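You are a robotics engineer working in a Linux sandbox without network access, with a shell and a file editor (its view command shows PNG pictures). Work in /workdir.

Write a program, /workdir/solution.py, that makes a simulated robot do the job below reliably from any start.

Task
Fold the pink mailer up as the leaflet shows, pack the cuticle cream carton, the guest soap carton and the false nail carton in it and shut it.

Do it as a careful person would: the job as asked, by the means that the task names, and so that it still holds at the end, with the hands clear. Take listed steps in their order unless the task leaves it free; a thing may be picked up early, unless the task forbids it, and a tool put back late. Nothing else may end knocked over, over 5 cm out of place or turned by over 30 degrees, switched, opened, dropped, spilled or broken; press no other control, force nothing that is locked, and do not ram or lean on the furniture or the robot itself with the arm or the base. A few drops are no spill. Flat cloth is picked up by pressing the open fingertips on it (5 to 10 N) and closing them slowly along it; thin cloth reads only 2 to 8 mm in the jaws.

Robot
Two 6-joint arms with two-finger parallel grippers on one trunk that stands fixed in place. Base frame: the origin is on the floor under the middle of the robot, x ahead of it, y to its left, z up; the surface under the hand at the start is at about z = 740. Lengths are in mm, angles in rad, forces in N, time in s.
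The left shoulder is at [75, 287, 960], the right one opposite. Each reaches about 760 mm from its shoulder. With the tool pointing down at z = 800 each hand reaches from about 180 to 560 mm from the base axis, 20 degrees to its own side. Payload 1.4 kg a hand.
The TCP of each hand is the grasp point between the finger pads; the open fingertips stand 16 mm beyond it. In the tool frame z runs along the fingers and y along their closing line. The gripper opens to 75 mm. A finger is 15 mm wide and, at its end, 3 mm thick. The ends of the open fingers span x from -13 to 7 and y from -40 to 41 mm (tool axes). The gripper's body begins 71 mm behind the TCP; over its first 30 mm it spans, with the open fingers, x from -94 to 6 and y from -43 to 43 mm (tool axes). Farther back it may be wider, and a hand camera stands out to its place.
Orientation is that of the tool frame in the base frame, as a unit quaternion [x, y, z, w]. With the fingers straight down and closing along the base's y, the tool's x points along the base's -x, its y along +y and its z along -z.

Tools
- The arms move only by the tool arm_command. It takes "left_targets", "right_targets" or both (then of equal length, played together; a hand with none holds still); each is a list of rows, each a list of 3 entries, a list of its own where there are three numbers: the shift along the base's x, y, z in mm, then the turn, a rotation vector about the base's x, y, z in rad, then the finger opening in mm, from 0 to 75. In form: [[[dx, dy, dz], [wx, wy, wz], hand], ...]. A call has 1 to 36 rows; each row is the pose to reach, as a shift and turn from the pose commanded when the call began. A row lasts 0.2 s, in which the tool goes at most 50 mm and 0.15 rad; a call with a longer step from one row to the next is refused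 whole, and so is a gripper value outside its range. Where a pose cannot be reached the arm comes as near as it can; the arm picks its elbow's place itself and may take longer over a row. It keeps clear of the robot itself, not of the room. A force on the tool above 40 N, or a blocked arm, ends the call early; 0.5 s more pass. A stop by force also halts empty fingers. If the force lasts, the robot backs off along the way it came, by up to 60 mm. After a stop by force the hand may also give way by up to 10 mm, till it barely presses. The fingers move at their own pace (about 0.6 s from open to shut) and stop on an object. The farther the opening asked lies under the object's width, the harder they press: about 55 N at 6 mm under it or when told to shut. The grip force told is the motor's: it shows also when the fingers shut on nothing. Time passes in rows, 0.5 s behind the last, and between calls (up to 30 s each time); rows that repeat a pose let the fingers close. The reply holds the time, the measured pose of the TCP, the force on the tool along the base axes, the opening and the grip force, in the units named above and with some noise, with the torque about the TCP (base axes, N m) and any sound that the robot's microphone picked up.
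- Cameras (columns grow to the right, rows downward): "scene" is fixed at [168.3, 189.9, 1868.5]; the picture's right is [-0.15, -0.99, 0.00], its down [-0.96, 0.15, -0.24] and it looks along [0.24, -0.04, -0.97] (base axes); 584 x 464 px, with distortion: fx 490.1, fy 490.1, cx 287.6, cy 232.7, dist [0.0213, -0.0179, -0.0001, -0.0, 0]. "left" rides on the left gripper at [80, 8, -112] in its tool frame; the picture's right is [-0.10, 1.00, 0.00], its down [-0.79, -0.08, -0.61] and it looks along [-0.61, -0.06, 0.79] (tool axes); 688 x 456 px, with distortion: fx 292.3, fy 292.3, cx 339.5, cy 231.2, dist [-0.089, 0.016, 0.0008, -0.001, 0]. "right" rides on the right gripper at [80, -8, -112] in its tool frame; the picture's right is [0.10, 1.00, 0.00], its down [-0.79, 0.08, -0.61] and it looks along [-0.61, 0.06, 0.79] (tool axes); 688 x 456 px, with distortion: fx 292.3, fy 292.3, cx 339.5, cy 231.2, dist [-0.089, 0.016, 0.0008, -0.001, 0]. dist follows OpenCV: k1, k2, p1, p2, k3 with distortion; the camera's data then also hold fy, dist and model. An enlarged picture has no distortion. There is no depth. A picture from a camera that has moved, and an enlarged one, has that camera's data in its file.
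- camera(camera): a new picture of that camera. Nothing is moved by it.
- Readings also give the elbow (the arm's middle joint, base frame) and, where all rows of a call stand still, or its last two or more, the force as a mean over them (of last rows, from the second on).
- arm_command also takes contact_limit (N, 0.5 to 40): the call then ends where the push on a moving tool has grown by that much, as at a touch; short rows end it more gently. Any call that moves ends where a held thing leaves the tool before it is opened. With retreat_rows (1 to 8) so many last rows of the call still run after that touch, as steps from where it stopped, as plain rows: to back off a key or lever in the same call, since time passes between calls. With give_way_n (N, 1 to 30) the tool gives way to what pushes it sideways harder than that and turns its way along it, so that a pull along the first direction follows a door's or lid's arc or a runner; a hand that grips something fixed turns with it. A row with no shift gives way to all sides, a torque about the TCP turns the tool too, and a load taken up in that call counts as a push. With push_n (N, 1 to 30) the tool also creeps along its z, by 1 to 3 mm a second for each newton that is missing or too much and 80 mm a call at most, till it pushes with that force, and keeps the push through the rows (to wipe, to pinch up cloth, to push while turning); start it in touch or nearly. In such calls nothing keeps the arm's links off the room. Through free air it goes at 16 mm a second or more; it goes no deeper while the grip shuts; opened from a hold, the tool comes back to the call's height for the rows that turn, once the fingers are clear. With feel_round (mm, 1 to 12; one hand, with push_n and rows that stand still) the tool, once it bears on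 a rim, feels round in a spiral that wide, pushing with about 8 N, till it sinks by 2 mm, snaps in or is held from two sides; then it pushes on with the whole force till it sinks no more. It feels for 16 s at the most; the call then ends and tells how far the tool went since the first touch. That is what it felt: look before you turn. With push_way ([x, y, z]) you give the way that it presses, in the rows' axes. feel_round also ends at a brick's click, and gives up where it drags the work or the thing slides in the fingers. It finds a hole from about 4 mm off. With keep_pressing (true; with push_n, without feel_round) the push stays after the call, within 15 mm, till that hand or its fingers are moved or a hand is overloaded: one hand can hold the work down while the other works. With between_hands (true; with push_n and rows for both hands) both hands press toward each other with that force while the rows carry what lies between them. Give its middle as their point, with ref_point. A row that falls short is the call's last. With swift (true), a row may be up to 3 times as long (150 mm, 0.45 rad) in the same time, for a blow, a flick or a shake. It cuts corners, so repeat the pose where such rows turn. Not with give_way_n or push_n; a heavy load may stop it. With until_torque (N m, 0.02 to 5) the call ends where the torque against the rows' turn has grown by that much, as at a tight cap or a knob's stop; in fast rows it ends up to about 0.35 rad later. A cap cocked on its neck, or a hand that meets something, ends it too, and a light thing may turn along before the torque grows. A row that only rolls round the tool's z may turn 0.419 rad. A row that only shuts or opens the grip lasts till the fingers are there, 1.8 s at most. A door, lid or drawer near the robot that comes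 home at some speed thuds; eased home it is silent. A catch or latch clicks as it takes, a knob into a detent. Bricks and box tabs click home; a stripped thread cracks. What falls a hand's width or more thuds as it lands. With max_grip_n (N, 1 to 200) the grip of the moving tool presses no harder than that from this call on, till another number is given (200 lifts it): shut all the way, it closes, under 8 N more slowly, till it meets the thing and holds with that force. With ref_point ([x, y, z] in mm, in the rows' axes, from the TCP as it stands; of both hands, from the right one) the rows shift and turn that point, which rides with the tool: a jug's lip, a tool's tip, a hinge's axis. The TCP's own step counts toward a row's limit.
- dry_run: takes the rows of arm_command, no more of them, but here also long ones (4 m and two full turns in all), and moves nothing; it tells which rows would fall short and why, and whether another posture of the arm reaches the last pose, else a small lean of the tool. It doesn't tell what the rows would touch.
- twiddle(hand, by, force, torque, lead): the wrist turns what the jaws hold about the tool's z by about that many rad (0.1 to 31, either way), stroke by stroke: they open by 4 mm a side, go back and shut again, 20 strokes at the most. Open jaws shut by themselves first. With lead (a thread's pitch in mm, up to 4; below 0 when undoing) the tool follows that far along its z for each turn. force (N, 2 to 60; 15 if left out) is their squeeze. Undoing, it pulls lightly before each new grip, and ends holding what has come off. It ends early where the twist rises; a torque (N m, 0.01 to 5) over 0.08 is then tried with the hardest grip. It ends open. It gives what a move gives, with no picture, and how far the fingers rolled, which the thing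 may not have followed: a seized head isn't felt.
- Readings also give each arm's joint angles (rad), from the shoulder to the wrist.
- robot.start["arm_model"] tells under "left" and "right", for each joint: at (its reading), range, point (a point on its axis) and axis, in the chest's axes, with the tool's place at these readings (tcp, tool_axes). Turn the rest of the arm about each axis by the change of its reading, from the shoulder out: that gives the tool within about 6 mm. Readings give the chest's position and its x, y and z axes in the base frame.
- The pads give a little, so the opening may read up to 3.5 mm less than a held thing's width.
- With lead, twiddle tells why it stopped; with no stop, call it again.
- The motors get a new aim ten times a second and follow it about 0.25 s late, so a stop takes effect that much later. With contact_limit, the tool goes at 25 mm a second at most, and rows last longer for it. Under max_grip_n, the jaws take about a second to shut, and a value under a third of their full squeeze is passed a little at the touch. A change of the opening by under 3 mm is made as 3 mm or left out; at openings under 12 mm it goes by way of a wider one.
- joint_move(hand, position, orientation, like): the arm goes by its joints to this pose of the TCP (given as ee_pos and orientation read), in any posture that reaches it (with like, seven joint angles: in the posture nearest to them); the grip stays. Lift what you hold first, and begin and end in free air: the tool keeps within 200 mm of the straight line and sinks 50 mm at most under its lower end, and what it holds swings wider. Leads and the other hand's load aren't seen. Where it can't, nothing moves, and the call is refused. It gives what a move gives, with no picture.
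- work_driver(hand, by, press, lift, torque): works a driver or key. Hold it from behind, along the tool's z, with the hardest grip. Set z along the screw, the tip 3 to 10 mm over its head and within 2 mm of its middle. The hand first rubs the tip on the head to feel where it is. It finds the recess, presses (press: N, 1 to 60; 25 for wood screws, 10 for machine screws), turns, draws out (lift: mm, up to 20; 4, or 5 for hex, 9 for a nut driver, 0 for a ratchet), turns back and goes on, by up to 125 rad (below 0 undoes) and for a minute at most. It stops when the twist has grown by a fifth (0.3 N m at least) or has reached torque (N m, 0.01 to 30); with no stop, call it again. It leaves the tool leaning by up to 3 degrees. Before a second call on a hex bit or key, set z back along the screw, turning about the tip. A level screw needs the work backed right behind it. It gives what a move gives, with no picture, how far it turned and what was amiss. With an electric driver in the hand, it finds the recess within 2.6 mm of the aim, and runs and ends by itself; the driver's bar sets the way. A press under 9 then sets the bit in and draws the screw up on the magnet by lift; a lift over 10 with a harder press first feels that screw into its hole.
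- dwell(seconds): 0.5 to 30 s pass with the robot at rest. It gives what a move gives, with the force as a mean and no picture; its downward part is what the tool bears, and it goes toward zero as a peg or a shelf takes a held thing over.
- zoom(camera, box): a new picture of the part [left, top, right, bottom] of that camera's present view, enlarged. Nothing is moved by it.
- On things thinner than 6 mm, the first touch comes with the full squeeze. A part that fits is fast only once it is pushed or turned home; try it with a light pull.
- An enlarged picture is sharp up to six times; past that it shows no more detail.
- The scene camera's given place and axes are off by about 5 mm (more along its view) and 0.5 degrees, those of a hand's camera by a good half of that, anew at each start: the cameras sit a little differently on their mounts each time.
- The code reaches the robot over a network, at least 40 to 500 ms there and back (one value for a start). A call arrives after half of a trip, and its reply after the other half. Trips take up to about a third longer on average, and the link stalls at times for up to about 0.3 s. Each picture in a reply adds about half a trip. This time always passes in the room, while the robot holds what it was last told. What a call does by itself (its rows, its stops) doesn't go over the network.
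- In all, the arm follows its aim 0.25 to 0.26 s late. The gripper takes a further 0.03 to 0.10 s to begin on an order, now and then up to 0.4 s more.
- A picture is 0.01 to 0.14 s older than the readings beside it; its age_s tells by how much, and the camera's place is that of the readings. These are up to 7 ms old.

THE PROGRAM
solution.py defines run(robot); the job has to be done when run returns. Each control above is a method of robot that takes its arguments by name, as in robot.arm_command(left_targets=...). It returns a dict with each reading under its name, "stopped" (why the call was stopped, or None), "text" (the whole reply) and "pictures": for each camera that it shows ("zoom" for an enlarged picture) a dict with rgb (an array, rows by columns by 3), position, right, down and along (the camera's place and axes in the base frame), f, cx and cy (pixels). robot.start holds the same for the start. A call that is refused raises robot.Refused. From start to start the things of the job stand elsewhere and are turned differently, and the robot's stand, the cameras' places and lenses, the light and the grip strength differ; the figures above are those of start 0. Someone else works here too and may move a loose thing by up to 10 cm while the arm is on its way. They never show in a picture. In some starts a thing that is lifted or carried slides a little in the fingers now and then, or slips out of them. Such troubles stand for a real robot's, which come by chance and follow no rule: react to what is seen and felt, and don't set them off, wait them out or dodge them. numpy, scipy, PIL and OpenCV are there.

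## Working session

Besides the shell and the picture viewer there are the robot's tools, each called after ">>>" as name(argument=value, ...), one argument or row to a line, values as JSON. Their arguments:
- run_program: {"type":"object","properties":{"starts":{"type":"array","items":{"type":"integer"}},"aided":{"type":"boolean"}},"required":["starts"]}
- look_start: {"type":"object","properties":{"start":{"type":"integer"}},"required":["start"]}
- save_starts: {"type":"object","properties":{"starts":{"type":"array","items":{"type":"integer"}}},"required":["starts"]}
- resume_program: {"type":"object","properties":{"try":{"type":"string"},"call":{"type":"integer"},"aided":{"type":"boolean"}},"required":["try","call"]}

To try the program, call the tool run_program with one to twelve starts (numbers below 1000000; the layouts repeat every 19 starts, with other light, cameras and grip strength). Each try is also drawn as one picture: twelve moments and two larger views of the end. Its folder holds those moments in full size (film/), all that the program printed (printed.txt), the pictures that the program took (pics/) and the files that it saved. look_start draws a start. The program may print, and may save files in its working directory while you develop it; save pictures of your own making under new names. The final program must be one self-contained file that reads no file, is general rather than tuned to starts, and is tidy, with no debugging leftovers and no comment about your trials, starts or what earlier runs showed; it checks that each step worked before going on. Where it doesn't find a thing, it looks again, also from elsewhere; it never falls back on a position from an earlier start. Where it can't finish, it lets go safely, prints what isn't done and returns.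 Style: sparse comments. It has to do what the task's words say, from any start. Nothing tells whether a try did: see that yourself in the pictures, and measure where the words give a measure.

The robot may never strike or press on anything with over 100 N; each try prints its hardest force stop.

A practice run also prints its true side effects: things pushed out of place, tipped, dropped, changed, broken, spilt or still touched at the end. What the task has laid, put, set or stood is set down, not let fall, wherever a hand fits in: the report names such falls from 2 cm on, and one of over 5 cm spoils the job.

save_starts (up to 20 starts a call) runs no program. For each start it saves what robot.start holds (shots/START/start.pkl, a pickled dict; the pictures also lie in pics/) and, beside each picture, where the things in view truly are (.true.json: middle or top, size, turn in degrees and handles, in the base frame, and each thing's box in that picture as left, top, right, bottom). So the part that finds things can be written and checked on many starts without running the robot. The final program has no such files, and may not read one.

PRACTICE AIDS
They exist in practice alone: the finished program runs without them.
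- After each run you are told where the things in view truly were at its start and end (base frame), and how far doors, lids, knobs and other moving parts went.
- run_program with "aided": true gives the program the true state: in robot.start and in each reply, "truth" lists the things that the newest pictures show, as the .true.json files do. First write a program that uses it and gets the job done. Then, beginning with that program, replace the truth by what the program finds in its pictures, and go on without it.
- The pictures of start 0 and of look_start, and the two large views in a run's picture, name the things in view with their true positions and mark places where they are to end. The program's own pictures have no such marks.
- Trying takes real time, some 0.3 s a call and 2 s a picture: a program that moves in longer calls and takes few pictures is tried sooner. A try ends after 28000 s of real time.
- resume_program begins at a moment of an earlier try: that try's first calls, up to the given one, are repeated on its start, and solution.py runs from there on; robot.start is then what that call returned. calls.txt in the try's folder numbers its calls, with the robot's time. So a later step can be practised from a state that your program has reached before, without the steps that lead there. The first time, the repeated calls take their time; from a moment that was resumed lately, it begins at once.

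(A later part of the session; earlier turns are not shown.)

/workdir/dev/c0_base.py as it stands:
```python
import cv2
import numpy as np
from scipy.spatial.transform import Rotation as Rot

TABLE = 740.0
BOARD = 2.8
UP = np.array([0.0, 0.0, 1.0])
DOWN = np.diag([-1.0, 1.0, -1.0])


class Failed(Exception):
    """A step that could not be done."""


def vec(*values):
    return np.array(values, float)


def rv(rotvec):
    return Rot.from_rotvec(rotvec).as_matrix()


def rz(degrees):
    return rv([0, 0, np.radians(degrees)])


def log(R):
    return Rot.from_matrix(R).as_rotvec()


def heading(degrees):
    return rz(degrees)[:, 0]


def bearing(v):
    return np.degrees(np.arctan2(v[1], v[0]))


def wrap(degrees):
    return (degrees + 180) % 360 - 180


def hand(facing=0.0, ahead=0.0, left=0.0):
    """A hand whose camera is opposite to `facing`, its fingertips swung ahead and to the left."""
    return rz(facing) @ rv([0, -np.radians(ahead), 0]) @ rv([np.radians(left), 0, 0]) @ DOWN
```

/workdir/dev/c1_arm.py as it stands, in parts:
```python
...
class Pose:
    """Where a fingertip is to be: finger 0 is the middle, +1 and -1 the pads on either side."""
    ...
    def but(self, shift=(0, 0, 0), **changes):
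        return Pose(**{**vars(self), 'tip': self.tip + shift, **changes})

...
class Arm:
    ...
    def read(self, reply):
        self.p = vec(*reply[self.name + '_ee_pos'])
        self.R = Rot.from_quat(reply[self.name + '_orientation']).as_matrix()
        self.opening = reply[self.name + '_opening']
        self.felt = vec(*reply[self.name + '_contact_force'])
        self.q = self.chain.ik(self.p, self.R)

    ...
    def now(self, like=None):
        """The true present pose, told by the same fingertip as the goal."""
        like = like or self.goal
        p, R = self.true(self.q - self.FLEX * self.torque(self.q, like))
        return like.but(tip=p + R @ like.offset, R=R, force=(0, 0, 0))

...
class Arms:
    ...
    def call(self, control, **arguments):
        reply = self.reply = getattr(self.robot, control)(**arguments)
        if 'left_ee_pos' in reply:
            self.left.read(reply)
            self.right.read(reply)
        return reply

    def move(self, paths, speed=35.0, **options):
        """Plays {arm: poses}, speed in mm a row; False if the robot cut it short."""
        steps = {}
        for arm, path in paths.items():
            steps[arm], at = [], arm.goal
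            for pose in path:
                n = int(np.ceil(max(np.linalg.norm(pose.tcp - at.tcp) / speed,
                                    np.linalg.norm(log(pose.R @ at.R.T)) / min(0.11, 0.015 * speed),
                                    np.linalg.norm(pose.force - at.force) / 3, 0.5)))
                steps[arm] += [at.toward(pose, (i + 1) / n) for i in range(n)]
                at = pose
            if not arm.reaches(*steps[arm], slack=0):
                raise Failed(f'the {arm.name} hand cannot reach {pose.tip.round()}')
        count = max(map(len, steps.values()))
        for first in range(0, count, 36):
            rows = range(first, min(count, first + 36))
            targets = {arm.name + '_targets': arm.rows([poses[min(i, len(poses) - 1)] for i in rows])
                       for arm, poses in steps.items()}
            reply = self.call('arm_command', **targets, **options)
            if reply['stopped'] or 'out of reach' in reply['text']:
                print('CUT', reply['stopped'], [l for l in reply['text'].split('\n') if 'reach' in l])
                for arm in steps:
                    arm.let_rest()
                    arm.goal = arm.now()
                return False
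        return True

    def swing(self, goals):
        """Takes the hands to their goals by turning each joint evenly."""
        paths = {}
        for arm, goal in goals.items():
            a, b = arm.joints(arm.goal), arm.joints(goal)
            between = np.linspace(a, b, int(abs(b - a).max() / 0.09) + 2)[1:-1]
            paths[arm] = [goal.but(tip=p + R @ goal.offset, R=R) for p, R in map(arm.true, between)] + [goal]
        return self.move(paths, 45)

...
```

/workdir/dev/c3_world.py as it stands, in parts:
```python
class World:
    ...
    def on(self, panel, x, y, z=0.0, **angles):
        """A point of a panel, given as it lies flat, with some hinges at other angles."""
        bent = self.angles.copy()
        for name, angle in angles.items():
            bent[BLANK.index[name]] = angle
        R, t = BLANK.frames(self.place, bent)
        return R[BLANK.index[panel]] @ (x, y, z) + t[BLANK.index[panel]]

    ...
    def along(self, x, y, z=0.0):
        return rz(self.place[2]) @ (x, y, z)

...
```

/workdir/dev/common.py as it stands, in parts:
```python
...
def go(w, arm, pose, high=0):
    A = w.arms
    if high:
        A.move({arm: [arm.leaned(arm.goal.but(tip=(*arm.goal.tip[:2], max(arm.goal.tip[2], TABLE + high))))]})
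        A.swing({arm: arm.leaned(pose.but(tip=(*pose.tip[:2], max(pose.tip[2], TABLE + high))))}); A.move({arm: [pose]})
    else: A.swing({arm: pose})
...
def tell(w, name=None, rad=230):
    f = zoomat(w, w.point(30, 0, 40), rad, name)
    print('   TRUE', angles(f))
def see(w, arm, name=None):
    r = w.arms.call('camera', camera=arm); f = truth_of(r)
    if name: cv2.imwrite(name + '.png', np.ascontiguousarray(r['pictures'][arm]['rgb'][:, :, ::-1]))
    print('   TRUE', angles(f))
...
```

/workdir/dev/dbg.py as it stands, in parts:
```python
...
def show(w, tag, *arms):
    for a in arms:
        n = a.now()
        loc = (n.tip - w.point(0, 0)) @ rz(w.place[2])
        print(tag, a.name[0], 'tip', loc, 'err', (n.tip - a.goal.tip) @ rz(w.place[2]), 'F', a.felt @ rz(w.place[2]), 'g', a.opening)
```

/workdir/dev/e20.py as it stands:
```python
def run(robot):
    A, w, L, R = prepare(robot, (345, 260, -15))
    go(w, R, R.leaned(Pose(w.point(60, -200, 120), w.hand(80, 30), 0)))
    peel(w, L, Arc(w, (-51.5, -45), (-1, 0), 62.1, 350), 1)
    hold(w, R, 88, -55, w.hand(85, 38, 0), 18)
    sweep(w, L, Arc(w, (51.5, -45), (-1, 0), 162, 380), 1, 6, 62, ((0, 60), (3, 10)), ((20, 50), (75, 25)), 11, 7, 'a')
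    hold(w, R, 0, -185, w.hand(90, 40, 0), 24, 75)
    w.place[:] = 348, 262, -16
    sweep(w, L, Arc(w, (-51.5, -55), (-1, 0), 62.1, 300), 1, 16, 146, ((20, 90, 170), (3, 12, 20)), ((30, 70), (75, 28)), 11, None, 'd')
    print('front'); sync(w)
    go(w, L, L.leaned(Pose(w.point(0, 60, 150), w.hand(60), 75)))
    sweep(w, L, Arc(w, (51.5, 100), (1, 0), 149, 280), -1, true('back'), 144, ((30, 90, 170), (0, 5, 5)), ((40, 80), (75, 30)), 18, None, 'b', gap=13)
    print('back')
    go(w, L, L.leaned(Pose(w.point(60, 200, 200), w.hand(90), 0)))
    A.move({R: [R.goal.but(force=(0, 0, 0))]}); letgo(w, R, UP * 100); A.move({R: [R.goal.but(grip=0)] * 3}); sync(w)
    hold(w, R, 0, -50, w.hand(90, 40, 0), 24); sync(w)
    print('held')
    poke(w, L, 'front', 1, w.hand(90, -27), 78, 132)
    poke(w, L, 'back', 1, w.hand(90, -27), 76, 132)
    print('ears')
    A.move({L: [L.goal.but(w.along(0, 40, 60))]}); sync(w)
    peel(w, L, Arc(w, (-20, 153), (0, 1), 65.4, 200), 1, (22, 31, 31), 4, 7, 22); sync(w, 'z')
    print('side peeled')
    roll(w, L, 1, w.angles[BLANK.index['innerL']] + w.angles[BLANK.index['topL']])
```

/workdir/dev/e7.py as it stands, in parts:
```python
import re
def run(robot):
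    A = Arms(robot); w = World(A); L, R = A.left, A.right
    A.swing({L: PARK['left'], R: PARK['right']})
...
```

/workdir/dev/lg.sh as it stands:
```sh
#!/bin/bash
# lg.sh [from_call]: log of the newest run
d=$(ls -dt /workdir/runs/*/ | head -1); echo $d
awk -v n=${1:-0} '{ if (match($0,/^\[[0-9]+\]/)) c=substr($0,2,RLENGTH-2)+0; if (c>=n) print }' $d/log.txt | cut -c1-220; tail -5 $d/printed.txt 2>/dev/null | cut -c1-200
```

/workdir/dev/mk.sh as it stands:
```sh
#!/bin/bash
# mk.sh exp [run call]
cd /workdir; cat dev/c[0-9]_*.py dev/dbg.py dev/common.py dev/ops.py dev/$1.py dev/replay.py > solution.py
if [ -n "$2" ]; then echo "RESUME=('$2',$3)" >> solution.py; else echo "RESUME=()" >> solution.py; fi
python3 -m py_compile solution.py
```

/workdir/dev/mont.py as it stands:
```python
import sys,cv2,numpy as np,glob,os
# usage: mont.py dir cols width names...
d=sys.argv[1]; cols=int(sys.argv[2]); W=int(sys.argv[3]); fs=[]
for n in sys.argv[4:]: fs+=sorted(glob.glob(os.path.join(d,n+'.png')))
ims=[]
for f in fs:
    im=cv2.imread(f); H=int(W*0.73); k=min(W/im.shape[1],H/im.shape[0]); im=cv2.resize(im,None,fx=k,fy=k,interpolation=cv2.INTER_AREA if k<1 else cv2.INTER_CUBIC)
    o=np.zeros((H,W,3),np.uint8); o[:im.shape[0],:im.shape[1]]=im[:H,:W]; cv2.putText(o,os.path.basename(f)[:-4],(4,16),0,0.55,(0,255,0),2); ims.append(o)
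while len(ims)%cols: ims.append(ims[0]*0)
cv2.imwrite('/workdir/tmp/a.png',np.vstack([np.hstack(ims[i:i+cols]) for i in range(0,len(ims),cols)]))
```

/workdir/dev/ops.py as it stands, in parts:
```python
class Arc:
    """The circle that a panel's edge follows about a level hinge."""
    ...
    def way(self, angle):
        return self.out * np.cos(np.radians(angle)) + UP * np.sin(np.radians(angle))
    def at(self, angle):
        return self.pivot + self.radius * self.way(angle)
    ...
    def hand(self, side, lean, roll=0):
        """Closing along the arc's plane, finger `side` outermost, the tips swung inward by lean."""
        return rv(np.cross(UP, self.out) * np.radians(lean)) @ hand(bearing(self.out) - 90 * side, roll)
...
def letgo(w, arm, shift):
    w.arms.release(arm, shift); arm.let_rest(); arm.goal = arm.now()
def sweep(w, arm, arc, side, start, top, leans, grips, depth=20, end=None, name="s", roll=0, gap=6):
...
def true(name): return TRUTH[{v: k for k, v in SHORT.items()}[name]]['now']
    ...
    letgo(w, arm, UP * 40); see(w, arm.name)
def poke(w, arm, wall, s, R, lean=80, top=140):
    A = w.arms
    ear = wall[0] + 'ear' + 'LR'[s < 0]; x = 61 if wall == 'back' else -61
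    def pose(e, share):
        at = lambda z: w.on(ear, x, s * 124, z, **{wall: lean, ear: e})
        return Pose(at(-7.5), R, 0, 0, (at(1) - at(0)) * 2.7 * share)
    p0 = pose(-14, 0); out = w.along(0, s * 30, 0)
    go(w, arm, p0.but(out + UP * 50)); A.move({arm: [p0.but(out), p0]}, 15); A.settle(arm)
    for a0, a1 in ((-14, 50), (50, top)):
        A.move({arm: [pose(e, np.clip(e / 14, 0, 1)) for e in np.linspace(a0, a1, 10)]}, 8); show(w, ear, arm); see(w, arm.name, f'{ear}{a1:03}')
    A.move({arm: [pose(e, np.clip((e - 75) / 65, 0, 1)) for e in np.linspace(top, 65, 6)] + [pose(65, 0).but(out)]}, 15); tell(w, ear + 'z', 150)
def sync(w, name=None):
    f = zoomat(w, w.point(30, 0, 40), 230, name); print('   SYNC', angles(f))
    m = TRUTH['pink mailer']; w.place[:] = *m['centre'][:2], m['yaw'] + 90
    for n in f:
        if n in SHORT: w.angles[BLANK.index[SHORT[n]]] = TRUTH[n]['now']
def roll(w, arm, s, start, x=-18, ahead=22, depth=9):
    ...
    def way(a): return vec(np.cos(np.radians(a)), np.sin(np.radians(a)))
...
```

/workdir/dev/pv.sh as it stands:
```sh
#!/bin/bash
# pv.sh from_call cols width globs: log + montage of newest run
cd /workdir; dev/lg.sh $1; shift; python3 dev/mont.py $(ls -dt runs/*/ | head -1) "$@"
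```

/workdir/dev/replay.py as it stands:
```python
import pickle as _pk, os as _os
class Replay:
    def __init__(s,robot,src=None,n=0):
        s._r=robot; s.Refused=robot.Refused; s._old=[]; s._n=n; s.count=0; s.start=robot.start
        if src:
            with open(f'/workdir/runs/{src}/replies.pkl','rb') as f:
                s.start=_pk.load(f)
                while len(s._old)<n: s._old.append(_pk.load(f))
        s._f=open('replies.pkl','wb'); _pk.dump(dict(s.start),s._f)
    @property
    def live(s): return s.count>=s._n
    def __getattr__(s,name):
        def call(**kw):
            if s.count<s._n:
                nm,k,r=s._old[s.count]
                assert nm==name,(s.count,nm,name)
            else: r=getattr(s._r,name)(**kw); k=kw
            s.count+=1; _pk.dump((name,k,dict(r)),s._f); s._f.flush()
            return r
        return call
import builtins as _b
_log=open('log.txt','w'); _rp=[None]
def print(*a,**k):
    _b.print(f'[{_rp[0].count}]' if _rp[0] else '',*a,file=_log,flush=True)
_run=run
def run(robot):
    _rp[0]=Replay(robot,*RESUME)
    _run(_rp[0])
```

>>> resume_program(
  try="043_start0",
  call=274,
  aided=true,
)

```text
start 0: the program ran to its end; ended at 460 s after 8 calls; force stops 0; side effects: gift is still touched; gift left side is still touched; gift left inner is still touched; picture: runs/045_start0/film.png
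truly, at the start (base frame, mm): pink mailer middle [381.0, 204.0, 741.0], turned -89.0 degrees; cuticle cream carton middle [433.0, -132.0, 753.0], turned 134.0 degrees; pink mailer top [385.0, 204.0, 743.0], turned -89.0 degrees; guest soap carton middle [389.0, -173.0, 752.0], turned 134.0 degrees; false nail carton middle [344.0, -216.0, 752.0], turned 134.0 degrees; gift tray middle [389.0, -173.0, 746.0], turned 134.0 degrees; pink mailer right front ear middle [301.0, 95.0, 741.0], turned to -0.0 degrees (shut 90.0, open 0.0); pink mailer right inner wall middle [384.0, 15.0, 741.0], turned to -0.0 degrees (shut 90.0, open 0.0); pink mailer front wall middle [299.0, 202.0, 741.0], turned to 0.0 degrees (shut 90.0, open 0.0); pink mailer right outer wall middle [383.0, 84.0, 741.0], turned to -0.0 degrees (shut 90.0, open 0.0); pink mailer right wall top middle [383.0, 49.0, 741.0], turned to -0.0 degrees (shut 90.0, open 0.0); pink mailer right back ear middle [464.0, 97.0, 741.0], turned to 0.0 degrees (shut 90.0, open 0.0); pink mailer left front ear middle [298.0, 310.0, 741.0], turned to -0.0 degrees (shut 90.0, open 0.0); pink mailer back wall middle [464.0, 205.0, 741.0], turned to -0.0 degrees (shut 90.0, open 0.0); pink mailer left outer wall middle [379.0, 324.0, 741.0], turned to -0.0 degrees (shut 90.0, open 0.0); pink mailer left wall top middle [379.0, 358.0, 741.0], turned to -0.0 degrees (shut 90.0, open 0.0)
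truly, at the end (base frame, mm): pink mailer middle [355.0, 261.0, 741.0], turned -108.0 degrees; cuticle cream carton middle [433.0, -132.0, 753.0], turned 134.0 degrees; pink mailer top [358.0, 260.0, 743.0], turned -108.0 degrees; guest soap carton middle [389.0, -173.0, 752.0], turned 134.0 degrees; false nail carton middle [344.0, -216.0, 752.0], turned 134.0 degrees; pink mailer left front ear middle [340.0, 355.0, 778.0], turned to 89.1 degrees (shut 90.0, open 0.0); pink mailer left inner wall middle [378.0, 335.0, 777.0], turned to 105.8 degrees (shut 90.0, open 0.0); pink mailer left outer wall middle [381.0, 346.0, 773.0], turned to 89.3 degrees (shut 90.0, open 0.0); pink mailer left wall top middle [380.0, 343.0, 806.0], turned to 63.7 degrees (shut 90.0, open 0.0); pink mailer right outer wall middle [318.0, 147.0, 742.0], turned to 0.0 degrees (shut 90.0, open 0.0); pink mailer left back ear middle [425.0, 328.0, 779.0], turned to 89.3 degrees (shut 90.0, open 0.0); pink mailer right back ear middle [386.0, 138.0, 767.0], turned to -1.1 degrees (shut 90.0, open 0.0); pink mailer right front ear middle [262.0, 178.0, 769.0], turned to -1.1 degrees (shut 90.0, open 0.0); pink mailer front wall middle [294.0, 280.0, 770.0], turned to 67.4 degrees (shut 90.0, open 0.0); pink mailer right wall top middle [308.0, 113.0, 742.0], turned to -0.2 degrees (shut 90.0, open 0.0); pink mailer back wall middle [419.0, 241.0, 769.0], turned to 60.3 degrees (shut 90.0, open 0.0)
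truly, parts that move: pink mailer right front ear turns from 90 (shut) to 0 (open) degrees: -0 at the start, -1.1 to -0 on the way, -1.1 at the end; pink mailer right inner wall turns from 90 (shut) to 0 (open) degrees: -0 at the start, -0 to 0.2 on the way, 0.2 at the end; pink mailer front wall turns from 90 (shut) to 0 (open) degrees: 0 at the start, 0 to 71.5 on the way, 67.4 at the end; pink mailer right outer wall turns from 90 (shut) to 0 (open) degrees: -0 at the start, -0 to -0 on the way, 0 at the end; pink mailer right wall top turns from 90 (shut) to 0 (open) degrees: -0 at the start, -0.2 to -0 on the way, -0.2 at the end; pink mailer right back ear turns from 90 (shut) to 0 (open) degrees: 0 at the start, -1.1 to 0 on the way, -1.1 at the end; pink mailer left front ear turns from 90 (shut) to 0 (open) degrees: -0 at the start, -0 to 98 on the way, 89.1 at the end; pink mailer back wall turns from 90 (shut) to 0 (open) degrees: -0 at the start, -0 to 61.5 on the way, 60.3 at the end
```

```bash
cd /workdir && dev/pv.sh 275 4 400 'r[0-8]' | grep -v '^\[[0-9]*\] *\[\]' 
```

```text
/workdir/runs/045_start0/
[275] roll l tip [-16.8  67.8  81.8] err [ 1.2 -2.4 -0.2] F [1.  2.8 3.6] g 42.6
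[276]    TRUE [355.0, 261.0, 741.0] yaw -18.0 tilt 0 | back=59.7 front=67.9 bearL=94.7 fearL=96.4 innerL=35.7 outerL=92.6 topL=21.9 bearR=-1.1 fearR=-1.1
[277] roll l tip [-18.1  57.7  59.1] err [-0.1 -1.7 -2.9] F [2.9 2.5 2.8] g 33.8
[278]    TRUE [355.0, 261.0, 741.0] yaw -18.0 tilt 0 | back=59.8 front=67.7 bearL=93.5 fearL=95.1 innerL=57.5 outerL=91.1 topL=62.7 bearR=-1.1 fearR=-1.1
[279] roll l tip [-17.7  61.1  38.9] err [ 0.3 -0.8 -5.1] F [1.2 2.5 1.2] g 28.1
[280]    TRUE [355.0, 261.0, 741.0] yaw -18.0 tilt 0 | back=60.1 front=67.6 bearL=89.0 fearL=88.6 innerL=79.8 outerL=88.2 topL=69.1 bearR=-1.1 fearR=-1.1
[281] CUT stopped in row 3 (left hand): the held thing left the tool; the commanded pose is now the measured one []
[281] roll l tip [-16.7  71.3  21.5] err [-0.5 -0.3 -0.4] F [-0.4 -0.5  1.8] g 17.9
[282]    TRUE [355.0, 261.0, 741.0] yaw -18.0 tilt 0 | back=60.2 front=67.5 bearL=89.3 fearL=89.1 innerL=105.4 outerL=89.3 topL=64.0 bearR=-1.1 fearR=-1.1
```

```bash
cd /workdir && python3 - <<'E'
s=open('dev/c1_arm.py').read()
a=s.index("        for first in range(0, count, 36):")
b=s.index("    def swing(")
s=s[:a]+'''        first = 0
        while first < count:
            rows = range(first, min(count, first + 36))
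            targets = {arm.name + '_targets': arm.rows([poses[min(i, len(poses) - 1)] for i in rows])
                       for arm, poses in steps.items()}
            reply = self.call('arm_command', **targets, **options)
            stop, first = reply['stopped'] or '', rows[-1] + 1
            if stop or 'out of reach' in reply['text']:
                print('CUT', stop, [l for l in reply['text'].split('\\n') if 'reach' in l])
                for arm in steps:
                    arm.told, arm.goal = (arm.p, arm.R), arm.now()
                if 'left the tool' not in stop:
                    return False
                first = min(rows[0] + int(re.search(r'row (\\d+)', stop)[1]), count - 1)
        return True

'''+s[b:]
open('dev/c1_arm.py','w').write(s)
s=open('dev/c0_base.py').read()
open('dev/c0_base.py','w').write('import re\n\n'+s)
E
dev/mk.sh e20 045_start0 280
```

```text
(no output)
```

>>> resume_program(
  try="045_start0",
  call=280,
  aided=true,
)

```text
start 0: the program ran to its end; ended at 475 s after 11 calls; force stops 0; side effects: gift is still touched; gift left side is still touched; gift left inner is still touched; picture: runs/046_start0/film.png
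truly, at the start (base frame, mm): pink mailer middle [381.0, 204.0, 741.0], turned -89.0 degrees; cuticle cream carton middle [433.0, -132.0, 753.0], turned 134.0 degrees; pink mailer top [385.0, 204.0, 743.0], turned -89.0 degrees; guest soap carton middle [389.0, -173.0, 752.0], turned 134.0 degrees; false nail carton middle [344.0, -216.0, 752.0], turned 134.0 degrees; gift tray middle [389.0, -173.0, 746.0], turned 134.0 degrees; pink mailer right front ear middle [301.0, 95.0, 741.0], turned to -0.0 degrees (shut 90.0, open 0.0); pink mailer right inner wall middle [384.0, 15.0, 741.0], turned to -0.0 degrees (shut 90.0, open 0.0); pink mailer front wall middle [299.0, 202.0, 741.0], turned to 0.0 degrees (shut 90.0, open 0.0); pink mailer right outer wall middle [383.0, 84.0, 741.0], turned to -0.0 degrees (shut 90.0, open 0.0); pink mailer right wall top middle [383.0, 49.0, 741.0], turned to -0.0 degrees (shut 90.0, open 0.0); pink mailer right back ear middle [464.0, 97.0, 741.0], turned to 0.0 degrees (shut 90.0, open 0.0); pink mailer left front ear middle [298.0, 310.0, 741.0], turned to -0.0 degrees (shut 90.0, open 0.0); pink mailer back wall middle [464.0, 205.0, 741.0], turned to -0.0 degrees (shut 90.0, open 0.0); pink mailer left outer wall middle [379.0, 324.0, 741.0], turned to -0.0 degrees (shut 90.0, open 0.0); pink mailer left wall top middle [379.0, 358.0, 741.0], turned to -0.0 degrees (shut 90.0, open 0.0)
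truly, at the end (base frame, mm): pink mailer middle [353.0, 274.0, 741.0], turned -110.0 degrees; cuticle cream carton middle [433.0, -132.0, 753.0], turned 134.0 degrees; pink mailer top [357.0, 272.0, 743.0], turned -110.0 degrees; guest soap carton middle [389.0, -173.0, 752.0], turned 134.0 degrees; false nail carton middle [344.0, -216.0, 752.0], turned 134.0 degrees; pink mailer left front ear middle [342.0, 368.0, 778.0], turned to 88.8 degrees (shut 90.0, open 0.0); pink mailer left inner wall middle [377.0, 340.0, 782.0], turned to 102.7 degrees (shut 90.0, open 0.0); pink mailer left outer wall middle [383.0, 357.0, 773.0], turned to 88.6 degrees (shut 90.0, open 0.0); pink mailer left wall top middle [382.0, 356.0, 807.0], turned to 51.3 degrees (shut 90.0, open 0.0); pink mailer right outer wall middle [312.0, 161.0, 742.0], turned to 0.0 degrees (shut 90.0, open 0.0); pink mailer right back ear middle [379.0, 150.0, 767.0], turned to -1.1 degrees (shut 90.0, open 0.0); pink mailer left back ear middle [426.0, 338.0, 779.0], turned to 88.7 degrees (shut 90.0, open 0.0); pink mailer right front ear middle [256.0, 194.0, 769.0], turned to -1.1 degrees (shut 90.0, open 0.0); pink mailer right wall top middle [300.0, 128.0, 742.0], turned to -0.2 degrees (shut 90.0, open 0.0); pink mailer front wall middle [293.0, 295.0, 770.0], turned to 66.7 degrees (shut 90.0, open 0.0); pink mailer back wall middle [416.0, 251.0, 769.0], turned to 60.6 degrees (shut 90.0, open 0.0)
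truly, parts that move: pink mailer right front ear turns from 90 (shut) to 0 (open) degrees: -0 at the start, -1.1 to -0 on the way, -1.1 at the end; pink mailer right inner wall turns from 90 (shut) to 0 (open) degrees: -0 at the start, -0 to -0 on the way, -0 at the end; pink mailer front wall turns from 90 (shut) to 0 (open) degrees: 0 at the start, 0 to 67.9 on the way, 66.7 at the end; pink mailer right outer wall turns from 90 (shut) to 0 (open) degrees: -0 at the start, -0 to 1.2 on the way, 0 at the end; pink mailer right wall top turns from 90 (shut) to 0 (open) degrees: -0 at the start, -0.2 to -0 on the way, -0.2 at the end; pink mailer right back ear turns from 90 (shut) to 0 (open) degrees: 0 at the start, -1.1 to 0 on the way, -1.1 at the end; pink mailer left front ear turns from 90 (shut) to 0 (open) degrees: -0 at the start, -0 to 98 on the way, 88.8 at the end; pink mailer back wall turns from 90 (shut) to 0 (open) degrees: -0 at the start, -0 to 60.6 on the way, 60.6 at the end
```

```bash
cd /workdir && dev/pv.sh 281 3 520 'r[4-8]' q6 | grep -v '^\[[0-9]*\] *\[\]' 
```

```text
/workdir/runs/046_start0/
[281] CUT stopped in row 3 (left hand): the held thing left the tool; the commanded pose is now the measured one []
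[282] CUT stopped in row 1 (left hand): the held thing left the tool; the commanded pose is now the measured one []
[283] roll l tip [-18.5  71.4  24.8] err [-0.5 -1.1 -2.2] F [ 0.9  0.7 -3.4] g 17.9
[284]    TRUE [354.0, 263.0, 743.0] yaw -17.0 tilt 1 | back=60.4 front=67.3 bearL=89.3 fearL=89.2 innerL=107.0 outerL=89.4 topL=62.0 bearR=-1.1 fearR=-1.1 outerR=1.2
[285] roll l tip [-18.9  80.1  15.2] err [-0.9 -1.4  1.2] F [-1.9 -1.7 17.7] g 9.1
[286]    TRUE [351.0, 263.0, 742.0] yaw -18.0 tilt 0 | back=60.5 front=67.1 bearL=89.6 fearL=89.6 innerL=119.5 outerL=90.1 topL=60.1 bearR=-1.1 fearR=-1.1 outerR=0.5
[287] pinch l tip [-18.7  84.6  15. ] err [-0.7 -0.4  1. ] F [-1.8 -0.5  5.7] g 8.4
[288]    TRUE [352.0, 263.0, 741.0] yaw -18.0 tilt 0 | back=60.6 front=66.9 bearL=89.7 fearL=89.7 innerL=120.1 outerL=90.2 topL=59.5 bearR=-1.1 fearR=-1.1 outerR=0.5
[290]    TRUE [353.0, 274.0, 741.0] yaw -20.0 tilt 0 | back=60.6 front=66.7 bearL=88.7 fearL=88.8 innerL=102.7 outerL=88.6 topL=51.3 bearR=-1.1 fearR=-1.1
[291]    TRUE [353.0, 274.0, 741.0] yaw -20.0 tilt 0 | back=60.6 front=66.7 bearL=88.7 fearL=88.8 innerL=102.7 outerL=88.6 topL=51.3 bearR=-1.1 fearR=-1.1
```

```bash
cd /workdir
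python3 - <<'E'
s=open('/workdir/dev/e20.py').read()
a=s.index("    sweep(w, L, Arc(w, (-51.5, -55)")
s=s[:a]+'''    arc = Arc(w, (-51.5, -55), (-1, 0), 62.1, 300)
    real = A.move
    class Stop(Exception): pass
    def mv(*a, **k):
        if _rp[0].count >= 181: raise Stop
        return real(*a, **k)
    A.move = mv
    try: sweep(w, L, arc, 1, 16, 146, ((20, 90, 170), (3, 12, 20)), ((30, 70), (75, 28)), 11, None, 'd')
    except Stop: pass
    A.move = real
    def pose(a, n):
        tip = arc.at(a) - 11 * arc.way(a) - arc.way(a + 90) * BOARD / 2
        return Pose(tip + w.along(4, 0), arc.hand(1, 20, 0), 28, 1, arc.way(a + 90) * n)
    for a, n in ((150, 8), (156, 10), (162, 12), (168, 14), (174, 16)):
        ok = A.move({L: [pose(a, n)]}, 4); show(w, 'p', L); see(w, 'left', 'e%d' % a)
        if not ok: break
    A.move({L: [pose(b, 5 * (b - 70) / 100) for b in np.linspace(a, 70, 12)]}, 12); see(w, 'left', 'f'); tell(w, 'g')
'''
open('/workdir/dev/e21.py','w').write(s)
E
dev/mk.sh e21 046_start0 181
```

```text
(no output)
```

>>> resume_program(
  try="046_start0",
  call=181,
  aided=true,
)

```text
start 0: the program ran to its end; ended at 302 s after 13 calls; force stops 1, the hardest at 47 N; side effects: gift front is still touched; gift right inner is still touched; picture: runs/047_start0/film.png
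truly, at the start (base frame, mm): pink mailer middle [381.0, 204.0, 741.0], turned -89.0 degrees; cuticle cream carton middle [433.0, -132.0, 753.0], turned 134.0 degrees; pink mailer top [385.0, 204.0, 743.0], turned -89.0 degrees; guest soap carton middle [389.0, -173.0, 752.0], turned 134.0 degrees; false nail carton middle [344.0, -216.0, 752.0], turned 134.0 degrees; gift tray middle [389.0, -173.0, 746.0], turned 134.0 degrees; pink mailer right front ear middle [301.0, 95.0, 741.0], turned to -0.0 degrees (shut 90.0, open 0.0); pink mailer right inner wall middle [384.0, 15.0, 741.0], turned to -0.0 degrees (shut 90.0, open 0.0); pink mailer front wall middle [299.0, 202.0, 741.0], turned to 0.0 degrees (shut 90.0, open 0.0); pink mailer right outer wall middle [383.0, 84.0, 741.0], turned to -0.0 degrees (shut 90.0, open 0.0); pink mailer right wall top middle [383.0, 49.0, 741.0], turned to -0.0 degrees (shut 90.0, open 0.0); pink mailer right back ear middle [464.0, 97.0, 741.0], turned to 0.0 degrees (shut 90.0, open 0.0); pink mailer left front ear middle [298.0, 310.0, 741.0], turned to -0.0 degrees (shut 90.0, open 0.0); pink mailer back wall middle [464.0, 205.0, 741.0], turned to -0.0 degrees (shut 90.0, open 0.0); pink mailer left outer wall middle [379.0, 324.0, 741.0], turned to -0.0 degrees (shut 90.0, open 0.0); pink mailer left wall top middle [379.0, 358.0, 741.0], turned to -0.0 degrees (shut 90.0, open 0.0)
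truly, at the end (base frame, mm): pink mailer middle [355.0, 260.0, 742.0], turned -108.0 degrees; cuticle cream carton middle [433.0, -132.0, 753.0], turned 134.0 degrees; pink mailer top [358.0, 259.0, 743.0], turned -108.0 degrees; guest soap carton middle [389.0, -173.0, 752.0], turned 134.0 degrees; false nail carton middle [344.0, -216.0, 752.0], turned 134.0 degrees; pink mailer right inner wall middle [297.0, 80.0, 741.0], turned to 0.2 degrees (shut 90.0, open 0.0); pink mailer right wall top middle [308.0, 112.0, 742.0], turned to -0.2 degrees (shut 90.0, open 0.0); pink mailer right front ear middle [262.0, 183.0, 772.0], turned to -41.6 degrees (shut 90.0, open 0.0); pink mailer front wall middle [307.0, 275.0, 773.0], turned to 93.1 degrees (shut 90.0, open 0.0); pink mailer right outer wall middle [318.0, 146.0, 742.0], turned to 0.0 degrees (shut 90.0, open 0.0); pink mailer right back ear middle [398.0, 133.0, 750.0], turned to 0.2 degrees (shut 90.0, open 0.0); pink mailer left front ear middle [324.0, 377.0, 772.0], turned to -41.6 degrees (shut 90.0, open 0.0); pink mailer back wall middle [433.0, 235.0, 750.0], turned to 16.5 degrees (shut 90.0, open 0.0); pink mailer right lid wing middle [476.0, 116.0, 774.0], turned to 0.1 degrees (shut 90.0, open 0.0); pink mailer left outer wall middle [391.0, 374.0, 742.0], turned to 0.0 degrees (shut 90.0, open 0.0); pink mailer left back ear middle [464.0, 338.0, 750.0], turned to 0.0 degrees (shut 90.0, open 0.0)
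truly, parts that move: pink mailer right front ear turns from 90 (shut) to 0 (open) degrees: -0 at the start, -78.8 to 0.1 on the way, -41.6 at the end; pink mailer right inner wall turns from 90 (shut) to 0 (open) degrees: -0 at the start, -0.2 to 2 on the way, 0.2 at the end; pink mailer front wall turns from 90 (shut) to 0 (open) degrees: 0 at the start, 0 to 163.5 on the way, 93.1 at the end; pink mailer right outer wall turns from 90 (shut) to 0 (open) degrees: -0 at the start, -3.2 to 2.6 on the way, 0 at the end; pink mailer right wall top turns from 90 (shut) to 0 (open) degrees: -0 at the start, -0.3 to 1.4 on the way, -0.2 at the end; pink mailer right back ear turns from 90 (shut) to 0 (open) degrees: 0 at the start, 0 to 0.2 on the way, 0.2 at the end; pink mailer left front ear turns from 90 (shut) to 0 (open) degrees: -0 at the start, -78.8 to 0.1 on the way, -41.6 at the end; pink mailer back wall turns from 90 (shut) to 0 (open) degrees: -0 at the start, -0.8 to 52.2 on the way, 16.5 at the end
```

```bash
cd /workdir && dev/lg.sh 179
```

```text
/workdir/runs/047_start0/
[179] swept l tip [ -8.2 -54.6  32.7] err [1.8 0.4 1.6] F [-4.7  2.5 16.7] g 28.1
[180]    TRUE [354.0, 260.0, 741.0] yaw -18.0 tilt 0 | back=16.5 front=140.5 fearL=-5.6 fearR=-5.6
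[181]    TRUE [354.0, 260.0, 741.0] yaw -18.0 tilt 0 | back=16.5 front=141.2 fearL=-8.2 fearR=-8.2
[182] p l tip [ -4.8 -54.6  29.1] err [-0.8  0.4  0.9] F [-6.9  2.8 19. ] g 28.5
[183]    TRUE [354.0, 260.0, 741.0] yaw -18.0 tilt 0 | back=16.5 front=145.5 fearL=-17.5 fearR=-17.5
[184] p l tip [ -4.1 -54.9  25. ] err [-2.7  0.1  1.5] F [-13.3   6.6  28.4] g 28.5
[185]    TRUE [354.0, 260.0, 741.0] yaw -18.0 tilt 0 | back=16.5 front=150.0 fearL=-28.0 fearR=-28.0
[186] p l tip [ -3.6 -54.9  19.4] err [-4.3  0.1  0.8] F [-10.3   3.8  30.3] g 28.1
[187]    TRUE [354.0, 260.0, 741.0] yaw -18.0 tilt 0 | back=16.5 front=155.2 fearL=-45.2 fearR=-45.2
[188] p l tip [  0.1 -55.   14. ] err [-2.1  0.   0.7] F [-9.   3.2 26.8] g 28.1
[189]    TRUE [354.0, 260.0, 741.0] yaw -18.0 tilt 0 | back=16.5 front=163.0 fearL=-75.8 fearR=-75.8
[190] CUT stopped in row 2 (left hand): the force on the tool passed its limit at 47 N (the readings are from after the stop); the commanded pose is now the measured one []
[190] p l tip [ -1.2 -55.4  11.5] err [-1.8 -0.1 -1.4] F [-9.9  6.8 25.6] g 28.1
[191]    TRUE [354.0, 260.0, 741.0] yaw -18.0 tilt 0 | back=16.5 front=163.5 fearL=-78.8 fearR=-78.8
[193]    TRUE [355.0, 260.0, 742.0] yaw -18.0 tilt 0 | back=16.5 front=93.1 fearL=-41.6 fearR=-41.6
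[194]    TRUE [355.0, 260.0, 742.0] yaw -18.0 tilt 0 | back=16.5 front=93.1 fearL=-41.6 fearR=-41.6
```

```bash
cd /workdir && sed -i 's/def poke(w, arm, wall, s, R, lean=80, top=140):/def poke(w, arm, wall, s, R, lean=80, top=140, start=-14):/; s/p0 = pose(-14, 0); out/p0 = pose(start, 0); out/; s/for a0, a1 in ((-14, 50), (50, top)):/for a0, a1 in ((start, 50), (50, top)):/; s/pose(e, np.clip(e \/ 14, 0, 1)) for e/pose(e, np.clip((e - start - 14) \/ 14, 0, 1)) for e/' dev/ops.py && python3 - <<'E'
s=open('/workdir/dev/e21.py').read(); t=open('/workdir/dev/e20.py').read()
t=t[t.index("    print('front'); sync(w)"):].replace("poke(w, L, 'front', 1, w.hand(90, -27), 78, 132)","poke(w, L, 'front', 1, w.hand(90, -27), 88, 115, -55)")
open('/workdir/dev/e22.py','w').write(s+"    letgo(w, L, UP * 50 + w.along(-8, 0))\n"+t)
E
dev/mk.sh e22 047_start0 194
```

```text
(no output)
```

>>> resume_program(
  try="047_start0",
  call=194,
  aided=true,
)

```text
start 0: the program crashed; ended at 362 s after 37 calls; force stops 1, the hardest at 47 N; side effects: gift is still touched; picture: runs/048_start0/film.png
truly, at the start (base frame, mm): pink mailer middle [381.0, 204.0, 741.0], turned -89.0 degrees; cuticle cream carton middle [433.0, -132.0, 753.0], turned 134.0 degrees; pink mailer top [385.0, 204.0, 743.0], turned -89.0 degrees; guest soap carton middle [389.0, -173.0, 752.0], turned 134.0 degrees; false nail carton middle [344.0, -216.0, 752.0], turned 134.0 degrees; gift tray middle [389.0, -173.0, 746.0], turned 134.0 degrees; pink mailer right front ear middle [301.0, 95.0, 741.0], turned to -0.0 degrees (shut 90.0, open 0.0); pink mailer right inner wall middle [384.0, 15.0, 741.0], turned to -0.0 degrees (shut 90.0, open 0.0); pink mailer front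 wall middle [299.0, 202.0, 741.0], turned to 0.0 degrees (shut 90.0, open 0.0); pink mailer right outer wall middle [383.0, 84.0, 741.0], turned to -0.0 degrees (shut 90.0, open 0.0); pink mailer right wall top middle [383.0, 49.0, 741.0], turned to -0.0 degrees (shut 90.0, open 0.0); pink mailer right back ear middle [464.0, 97.0, 741.0], turned to 0.0 degrees (shut 90.0, open 0.0); pink mailer left front ear middle [298.0, 310.0, 741.0], turned to -0.0 degrees (shut 90.0, open 0.0); pink mailer back wall middle [464.0, 205.0, 741.0], turned to -0.0 degrees (shut 90.0, open 0.0); pink mailer left outer wall middle [379.0, 324.0, 741.0], turned to -0.0 degrees (shut 90.0, open 0.0); pink mailer left wall top middle [379.0, 358.0, 741.0], turned to -0.0 degrees (shut 90.0, open 0.0)
truly, at the end (base frame, mm): pink mailer middle [329.0, 276.0, 741.0], turned -99.0 degrees; cuticle cream carton middle [433.0, -132.0, 753.0], turned 134.0 degrees; pink mailer top [333.0, 275.0, 743.0], turned -99.0 degrees; guest soap carton middle [389.0, -173.0, 752.0], turned 134.0 degrees; false nail carton middle [344.0, -216.0, 752.0], turned 134.0 degrees; pink mailer right outer wall middle [310.0, 157.0, 742.0], turned to 0.0 degrees (shut 90.0, open 0.0); pink mailer right front ear middle [248.0, 186.0, 772.0], turned to -41.6 degrees (shut 90.0, open 0.0); pink mailer front wall middle [280.0, 284.0, 773.0], turned to 92.8 degrees (shut 90.0, open 0.0); pink mailer right back ear middle [391.0, 156.0, 751.0], turned to 0.2 degrees (shut 90.0, open 0.0); pink mailer right wall top middle [304.0, 123.0, 742.0], turned to -0.0 degrees (shut 90.0, open 0.0); pink mailer back wall middle [410.0, 262.0, 752.0], turned to 18.5 degrees (shut 90.0, open 0.0); pink mailer right inner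 wall middle [298.0, 89.0, 742.0], turned to 0.0 degrees (shut 90.0, open 0.0); pink mailer right lid wing middle [469.0, 151.0, 777.0], turned to 0.1 degrees (shut 90.0, open 0.0); pink mailer lid middle [486.0, 250.0, 777.0], turned to -0.4 degrees (shut 90.0, open 0.0); pink mailer left front ear middle [282.0, 387.0, 772.0], turned to -41.5 degrees (shut 90.0, open 0.0); pink mailer left outer wall middle [349.0, 394.0, 742.0], turned to 0.0 degrees (shut 90.0, open 0.0)
truly, parts that move: pink mailer right front ear turns from 90 (shut) to 0 (open) degrees: -0 at the start, -78.8 to -0 on the way, -41.6 at the end; pink mailer right inner wall turns from 90 (shut) to 0 (open) degrees: -0 at the start, -0 to 0.2 on the way, 0 at the end; pink mailer front wall turns from 90 (shut) to 0 (open) degrees: 0 at the start, 0 to 163.5 on the way, 92.8 at the end; pink mailer right outer wall turns from 90 (shut) to 0 (open) degrees: -0 at the start, -0 to -0 on the way, 0 at the end; pink mailer right wall top turns from 90 (shut) to 0 (open) degrees: -0 at the start, -0.2 to -0 on the way, -0 at the end; pink mailer right back ear turns from 90 (shut) to 0 (open) degrees: 0 at the start, 0 to 0.2 on the way, 0.2 at the end; pink mailer left front ear turns from 90 (shut) to 0 (open) degrees: -0 at the start, -78.8 to -0 on the way, -41.5 at the end; pink mailer back wall turns from 90 (shut) to 0 (open) degrees: -0 at the start, -0 to 19 on the way, 18.5 at the end
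Traceback (most recent call last):
  File "solution.py", line 924, in run
    _run(_rp[0])
    ~~~~^^^^^^^^
  File "solution.py", line 888, in run
    hold(w, R, 0, -50, w.hand(90, 40, 0), 24); sync(w)
    ~~~~^^^^^^^^^^^^^^^^^^^^^^^^^^^^^^^^^^^^^
  File "solution.py", line 780, in hold
    go(w, arm, pose.but(UP * 45)); h = A.land(arm, pose, newtons); show(w, 'hold %.1f' % h, arm)
                                       ~~~~~~^^^^^^^^^^^^^^^^^^^^
  File "solution.py", line 316, in land
    raise Failed(f'the {arm.name} hand finds nothing to press on')
<run_path>.Failed: the right hand finds nothing to press on
```

```bash
cd /workdir && dev/lg.sh 195 | grep -v '^\[[0-9]*\] *\[\]' | sed 's/ bearR=-1.1//; s/ fearR=[-0-9.]*//' | cut -c1-170
```

```text
/workdir/runs/048_start0/
[195] front
[196]    SYNC [355.0, 260.0, 742.0] yaw -18.0 tilt 0 | back=16.5 front=92.8 fearL=-41.6
[204]    TRUE [355.0, 260.0, 742.0] yaw -18.0 tilt 0 | back=16.0 wingL=-0.5
[205] swept l tip [ 71.7 100.3 133.5] err [-5.1  0.3  3.5] F [-0.4  0.2 -1.6] g 39.5
[206]    TRUE [322.0, 262.0, 742.0] yaw -8.0 tilt 0 | back=19.0 wingL=0.5
[207] swept l tip [-55.2 100.5  83.3] err [-1.5  0.5  3.8] F [ 3.7  1.9 -1.6] g 30.4
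[208]    TRUE [322.0, 262.0, 742.0] yaw -8.0 tilt 0 | front=92.8 fearL=-41.6
[209]    TRUE [322.0, 262.0, 742.0] yaw -8.0 tilt 0 | front=92.8 fearL=-41.6
[212]    TRUE [322.0, 262.0, 742.0] yaw -8.0 tilt 0 | front=92.8 wingL=0.5
[212] back
[217]    SYNC [329.0, 270.0, 758.0] yaw -9.0 tilt 19 | back=18.9 front=92.8
    go(w, arm, pose.but(UP * 45)); h = A.land(arm, pose, newtons); show(w, 'hold %.1f' % h, arm)
                                       ~~~~~~^^^^^^^^^^^^^^^^^^^^
  File "solution.py", line 316, in land
    raise Failed(f'the {arm.name} hand finds nothing to press on')
<run_path>.Failed: the right hand finds nothing to press on
```

```bash
cd /workdir
python3 - <<'E'
t=open('/workdir/dev/e20.py').read()
t=t.replace("    roll(w, L, 1,","""    P = lambda a: Pose(w.on('front', -103, 30, 5, front=a), w.hand(90, 0, 12), 0)
    go(w, L, P(95).but(UP * 50), 130); A.move({L: [P(95)]}, 15)
    for a in (52, 46, 40, 34):
        A.move({L: [P(a).but(force=w.along(-1.5, 0)), P(85)]}, 8); sync(w)
        if true('front') < 61.5: break
    A.move({L: [L.goal.but(UP * 80)]})
    roll(w, L, 1,""")
open('/workdir/dev/e23.py','w').write(t)
E
dev/mk.sh e23 046_start0 266
```

```text
(no output)
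```

>>> resume_program(
  try="046_start0",
  call=266,
  aided=true,
)

```text
start 0: the program ran to its end; ended at 477 s after 30 calls; force stops 1, the hardest at 40 N; side effects: gift is still touched; gift left inner is still touched; picture: runs/049_start0/film.png
truly, at the start (base frame, mm): pink mailer middle [381.0, 204.0, 741.0], turned -89.0 degrees; cuticle cream carton middle [433.0, -132.0, 753.0], turned 134.0 degrees; pink mailer top [385.0, 204.0, 743.0], turned -89.0 degrees; guest soap carton middle [389.0, -173.0, 752.0], turned 134.0 degrees; false nail carton middle [344.0, -216.0, 752.0], turned 134.0 degrees; gift tray middle [389.0, -173.0, 746.0], turned 134.0 degrees; pink mailer right front ear middle [301.0, 95.0, 741.0], turned to -0.0 degrees (shut 90.0, open 0.0); pink mailer right inner wall middle [384.0, 15.0, 741.0], turned to -0.0 degrees (shut 90.0, open 0.0); pink mailer front wall middle [299.0, 202.0, 741.0], turned to 0.0 degrees (shut 90.0, open 0.0); pink mailer right outer wall middle [383.0, 84.0, 741.0], turned to -0.0 degrees (shut 90.0, open 0.0); pink mailer right wall top middle [383.0, 49.0, 741.0], turned to -0.0 degrees (shut 90.0, open 0.0); pink mailer right back ear middle [464.0, 97.0, 741.0], turned to 0.0 degrees (shut 90.0, open 0.0); pink mailer left front ear middle [298.0, 310.0, 741.0], turned to -0.0 degrees (shut 90.0, open 0.0); pink mailer back wall middle [464.0, 205.0, 741.0], turned to -0.0 degrees (shut 90.0, open 0.0); pink mailer left outer wall middle [379.0, 324.0, 741.0], turned to -0.0 degrees (shut 90.0, open 0.0); pink mailer left wall top middle [379.0, 358.0, 741.0], turned to -0.0 degrees (shut 90.0, open 0.0)
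truly, at the end (base frame, mm): pink mailer middle [354.0, 261.0, 741.0], turned -107.0 degrees; cuticle cream carton middle [433.0, -132.0, 753.0], turned 134.0 degrees; pink mailer top [358.0, 259.0, 743.0], turned -107.0 degrees; guest soap carton middle [389.0, -173.0, 752.0], turned 134.0 degrees; false nail carton middle [344.0, -216.0, 752.0], turned 134.0 degrees; pink mailer left inner wall middle [396.0, 395.0, 773.0], turned to 110.6 degrees (shut 90.0, open 0.0); pink mailer left outer wall middle [390.0, 375.0, 744.0], turned to 3.7 degrees (shut 90.0, open 0.0); pink mailer left wall top middle [400.0, 408.0, 746.0], turned to 10.0 degrees (shut 90.0, open 0.0); pink mailer left front ear middle [343.0, 361.0, 777.0], turned to 69.8 degrees (shut 90.0, open 0.0); pink mailer right outer wall middle [318.0, 146.0, 742.0], turned to 0.0 degrees (shut 90.0, open 0.0); pink mailer left back ear middle [430.0, 343.0, 775.0], turned to 41.9 degrees (shut 90.0, open 0.0); pink mailer right back ear middle [382.0, 139.0, 770.0], turned to -1.1 degrees (shut 90.0, open 0.0); pink mailer right front ear middle [264.0, 176.0, 770.0], turned to -1.1 degrees (shut 90.0, open 0.0); pink mailer back wall middle [414.0, 242.0, 771.0], turned to 69.6 degrees (shut 90.0, open 0.0); pink mailer front wall middle [296.0, 279.0, 771.0], turned to 72.3 degrees (shut 90.0, open 0.0); pink mailer right wall top middle [308.0, 113.0, 742.0], turned to -0.2 degrees (shut 90.0, open 0.0)
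truly, parts that move: pink mailer right front ear turns from 90 (shut) to 0 (open) degrees: -0 at the start, -1.1 to -0 on the way, -1.1 at the end; pink mailer right inner wall turns from 90 (shut) to 0 (open) degrees: -0 at the start, -0 to 0.2 on the way, 0.2 at the end; pink mailer front wall turns from 90 (shut) to 0 (open) degrees: 0 at the start, 0 to 72.3 on the way, 72.3 at the end; pink mailer right outer wall turns from 90 (shut) to 0 (open) degrees: -0 at the start, -0 to -0 on the way, 0 at the end; pink mailer right wall top turns from 90 (shut) to 0 (open) degrees: -0 at the start, -0.2 to -0 on the way, -0.2 at the end; pink mailer right back ear turns from 90 (shut) to 0 (open) degrees: 0 at the start, -1.1 to 0 on the way, -1.1 at the end; pink mailer left front ear turns from 90 (shut) to 0 (open) degrees: -0 at the start, -0 to 77 on the way, 69.8 at the end; pink mailer back wall turns from 90 (shut) to 0 (open) degrees: -0 at the start, -0 to 91.2 on the way, 69.6 at the end
```

```bash
cd /workdir && dev/lg.sh 267 | grep -v '^\[[0-9]*\] *\[\]' | sed 's/ bearR=-1.1//; s/ fearR=[-0-9.]*//' | cut -c1-170
```

```text
/workdir/runs/049_start0/
[270] CUT  ['left hand out of reach, approached as far as the arm can: row 3 (row 3: the arm would meet the other arm; short by 9.0 mm and 0.0 rad)']
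[271] CUT  ['left hand out of reach, approached as far as the arm can: row 10 (row 10: the arm would meet the other arm; short by 7.0 mm and 0.0 rad)']
[272]    SYNC [354.0, 261.0, 741.0] yaw -17.0 tilt 0 | back=61.5 front=58.9 bearL=48.9 fearL=69.7
[280] roll l tip [-17.2  89.7  86.4] err [ 0.8  2.  -3.6] F [ 1.1  4.  -0.4] g 0.0
[281]    TRUE [354.0, 261.0, 741.0] yaw -18.0 tilt 0 | back=60.5 front=58.9 bearL=66.6 fearL=69.7 innerL=78.5 outerL=52.6 topL=16.6
[282] roll l tip [-18.2  78.4  79.8] err [-0.2  8.2 -2.2] F [-1.5  8.  13.3] g 41.4
[283]    TRUE [354.0, 261.0, 741.0] yaw -18.0 tilt 0 | back=67.7 front=58.9 bearL=46.9 fearL=69.7 innerL=103.9 outerL=17.2 topL=15.3
[284] roll l tip [-17.8  95.5  52.1] err [ 0.2 36.1 -9.9] F [-5.8 11.1 15.7] g 34.6
[285]    TRUE [355.0, 261.0, 741.0] yaw -18.0 tilt 0 | back=91.2 bearL=20.1 fearL=69.7 innerL=110.6 wingL=1.4 topL=10.7
[286] roll l tip [-14.4 101.   40.6] err [ 3.6 39.1 -3.4] F [-3.7 10.9 13.9] g 29.3
[287]    TRUE [355.0, 261.0, 741.0] yaw -18.0 tilt 0 | back=90.2 front=64.4 bearL=21.6 fearL=66.1 innerL=111.8 topL=9.6
[288] roll l tip [ -8.4 114.9  31. ] err [ 9.6 42.4  4. ] F [-3.   8.3 12.6] g 19.0
[289]    TRUE [355.0, 261.0, 741.0] yaw -18.0 tilt 0 | back=84.7 front=66.5 bearL=29.6 fearL=65.2 innerL=112.5 topL=10.1
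[290] roll l tip [ -7.1 122.5  21.9] err [10.9 41.   7.9] F [-7.6  2.  29.2] g 14.1
[291]    TRUE [355.0, 261.0, 741.0] yaw -18.0 tilt 0 | back=69.7 front=67.1 bearL=41.7 fearL=65.2 innerL=125.8
[292] pinch l tip [ -6.3 141.1  27.7] err [11.7 56.1 13.7] F [-7.8  4.9 25.1] g 2.7
[293]    TRUE [355.0, 261.0, 741.0] yaw -18.0 tilt 0 | back=69.7 front=67.1 bearL=41.7 fearL=65.2 innerL=108.1 topL=-0.6
[294] CUT stopped in row 1 (left hand): the force on the tool passed its limit at 40 N (the readings are from after the stop); the commanded pose is now the measured one 
[295]    TRUE [354.0, 261.0, 741.0] yaw -17.0 tilt 0 | back=69.6 front=72.3 bearL=41.9 fearL=70.5 innerL=110.3 outerL=3.7 topL=10.4
[296]    TRUE [354.0, 261.0, 741.0] yaw -17.0 tilt 0 | back=69.6 front=72.3 bearL=41.9 fearL=69.8 innerL=110.7 outerL=3.7 topL=10.0
```

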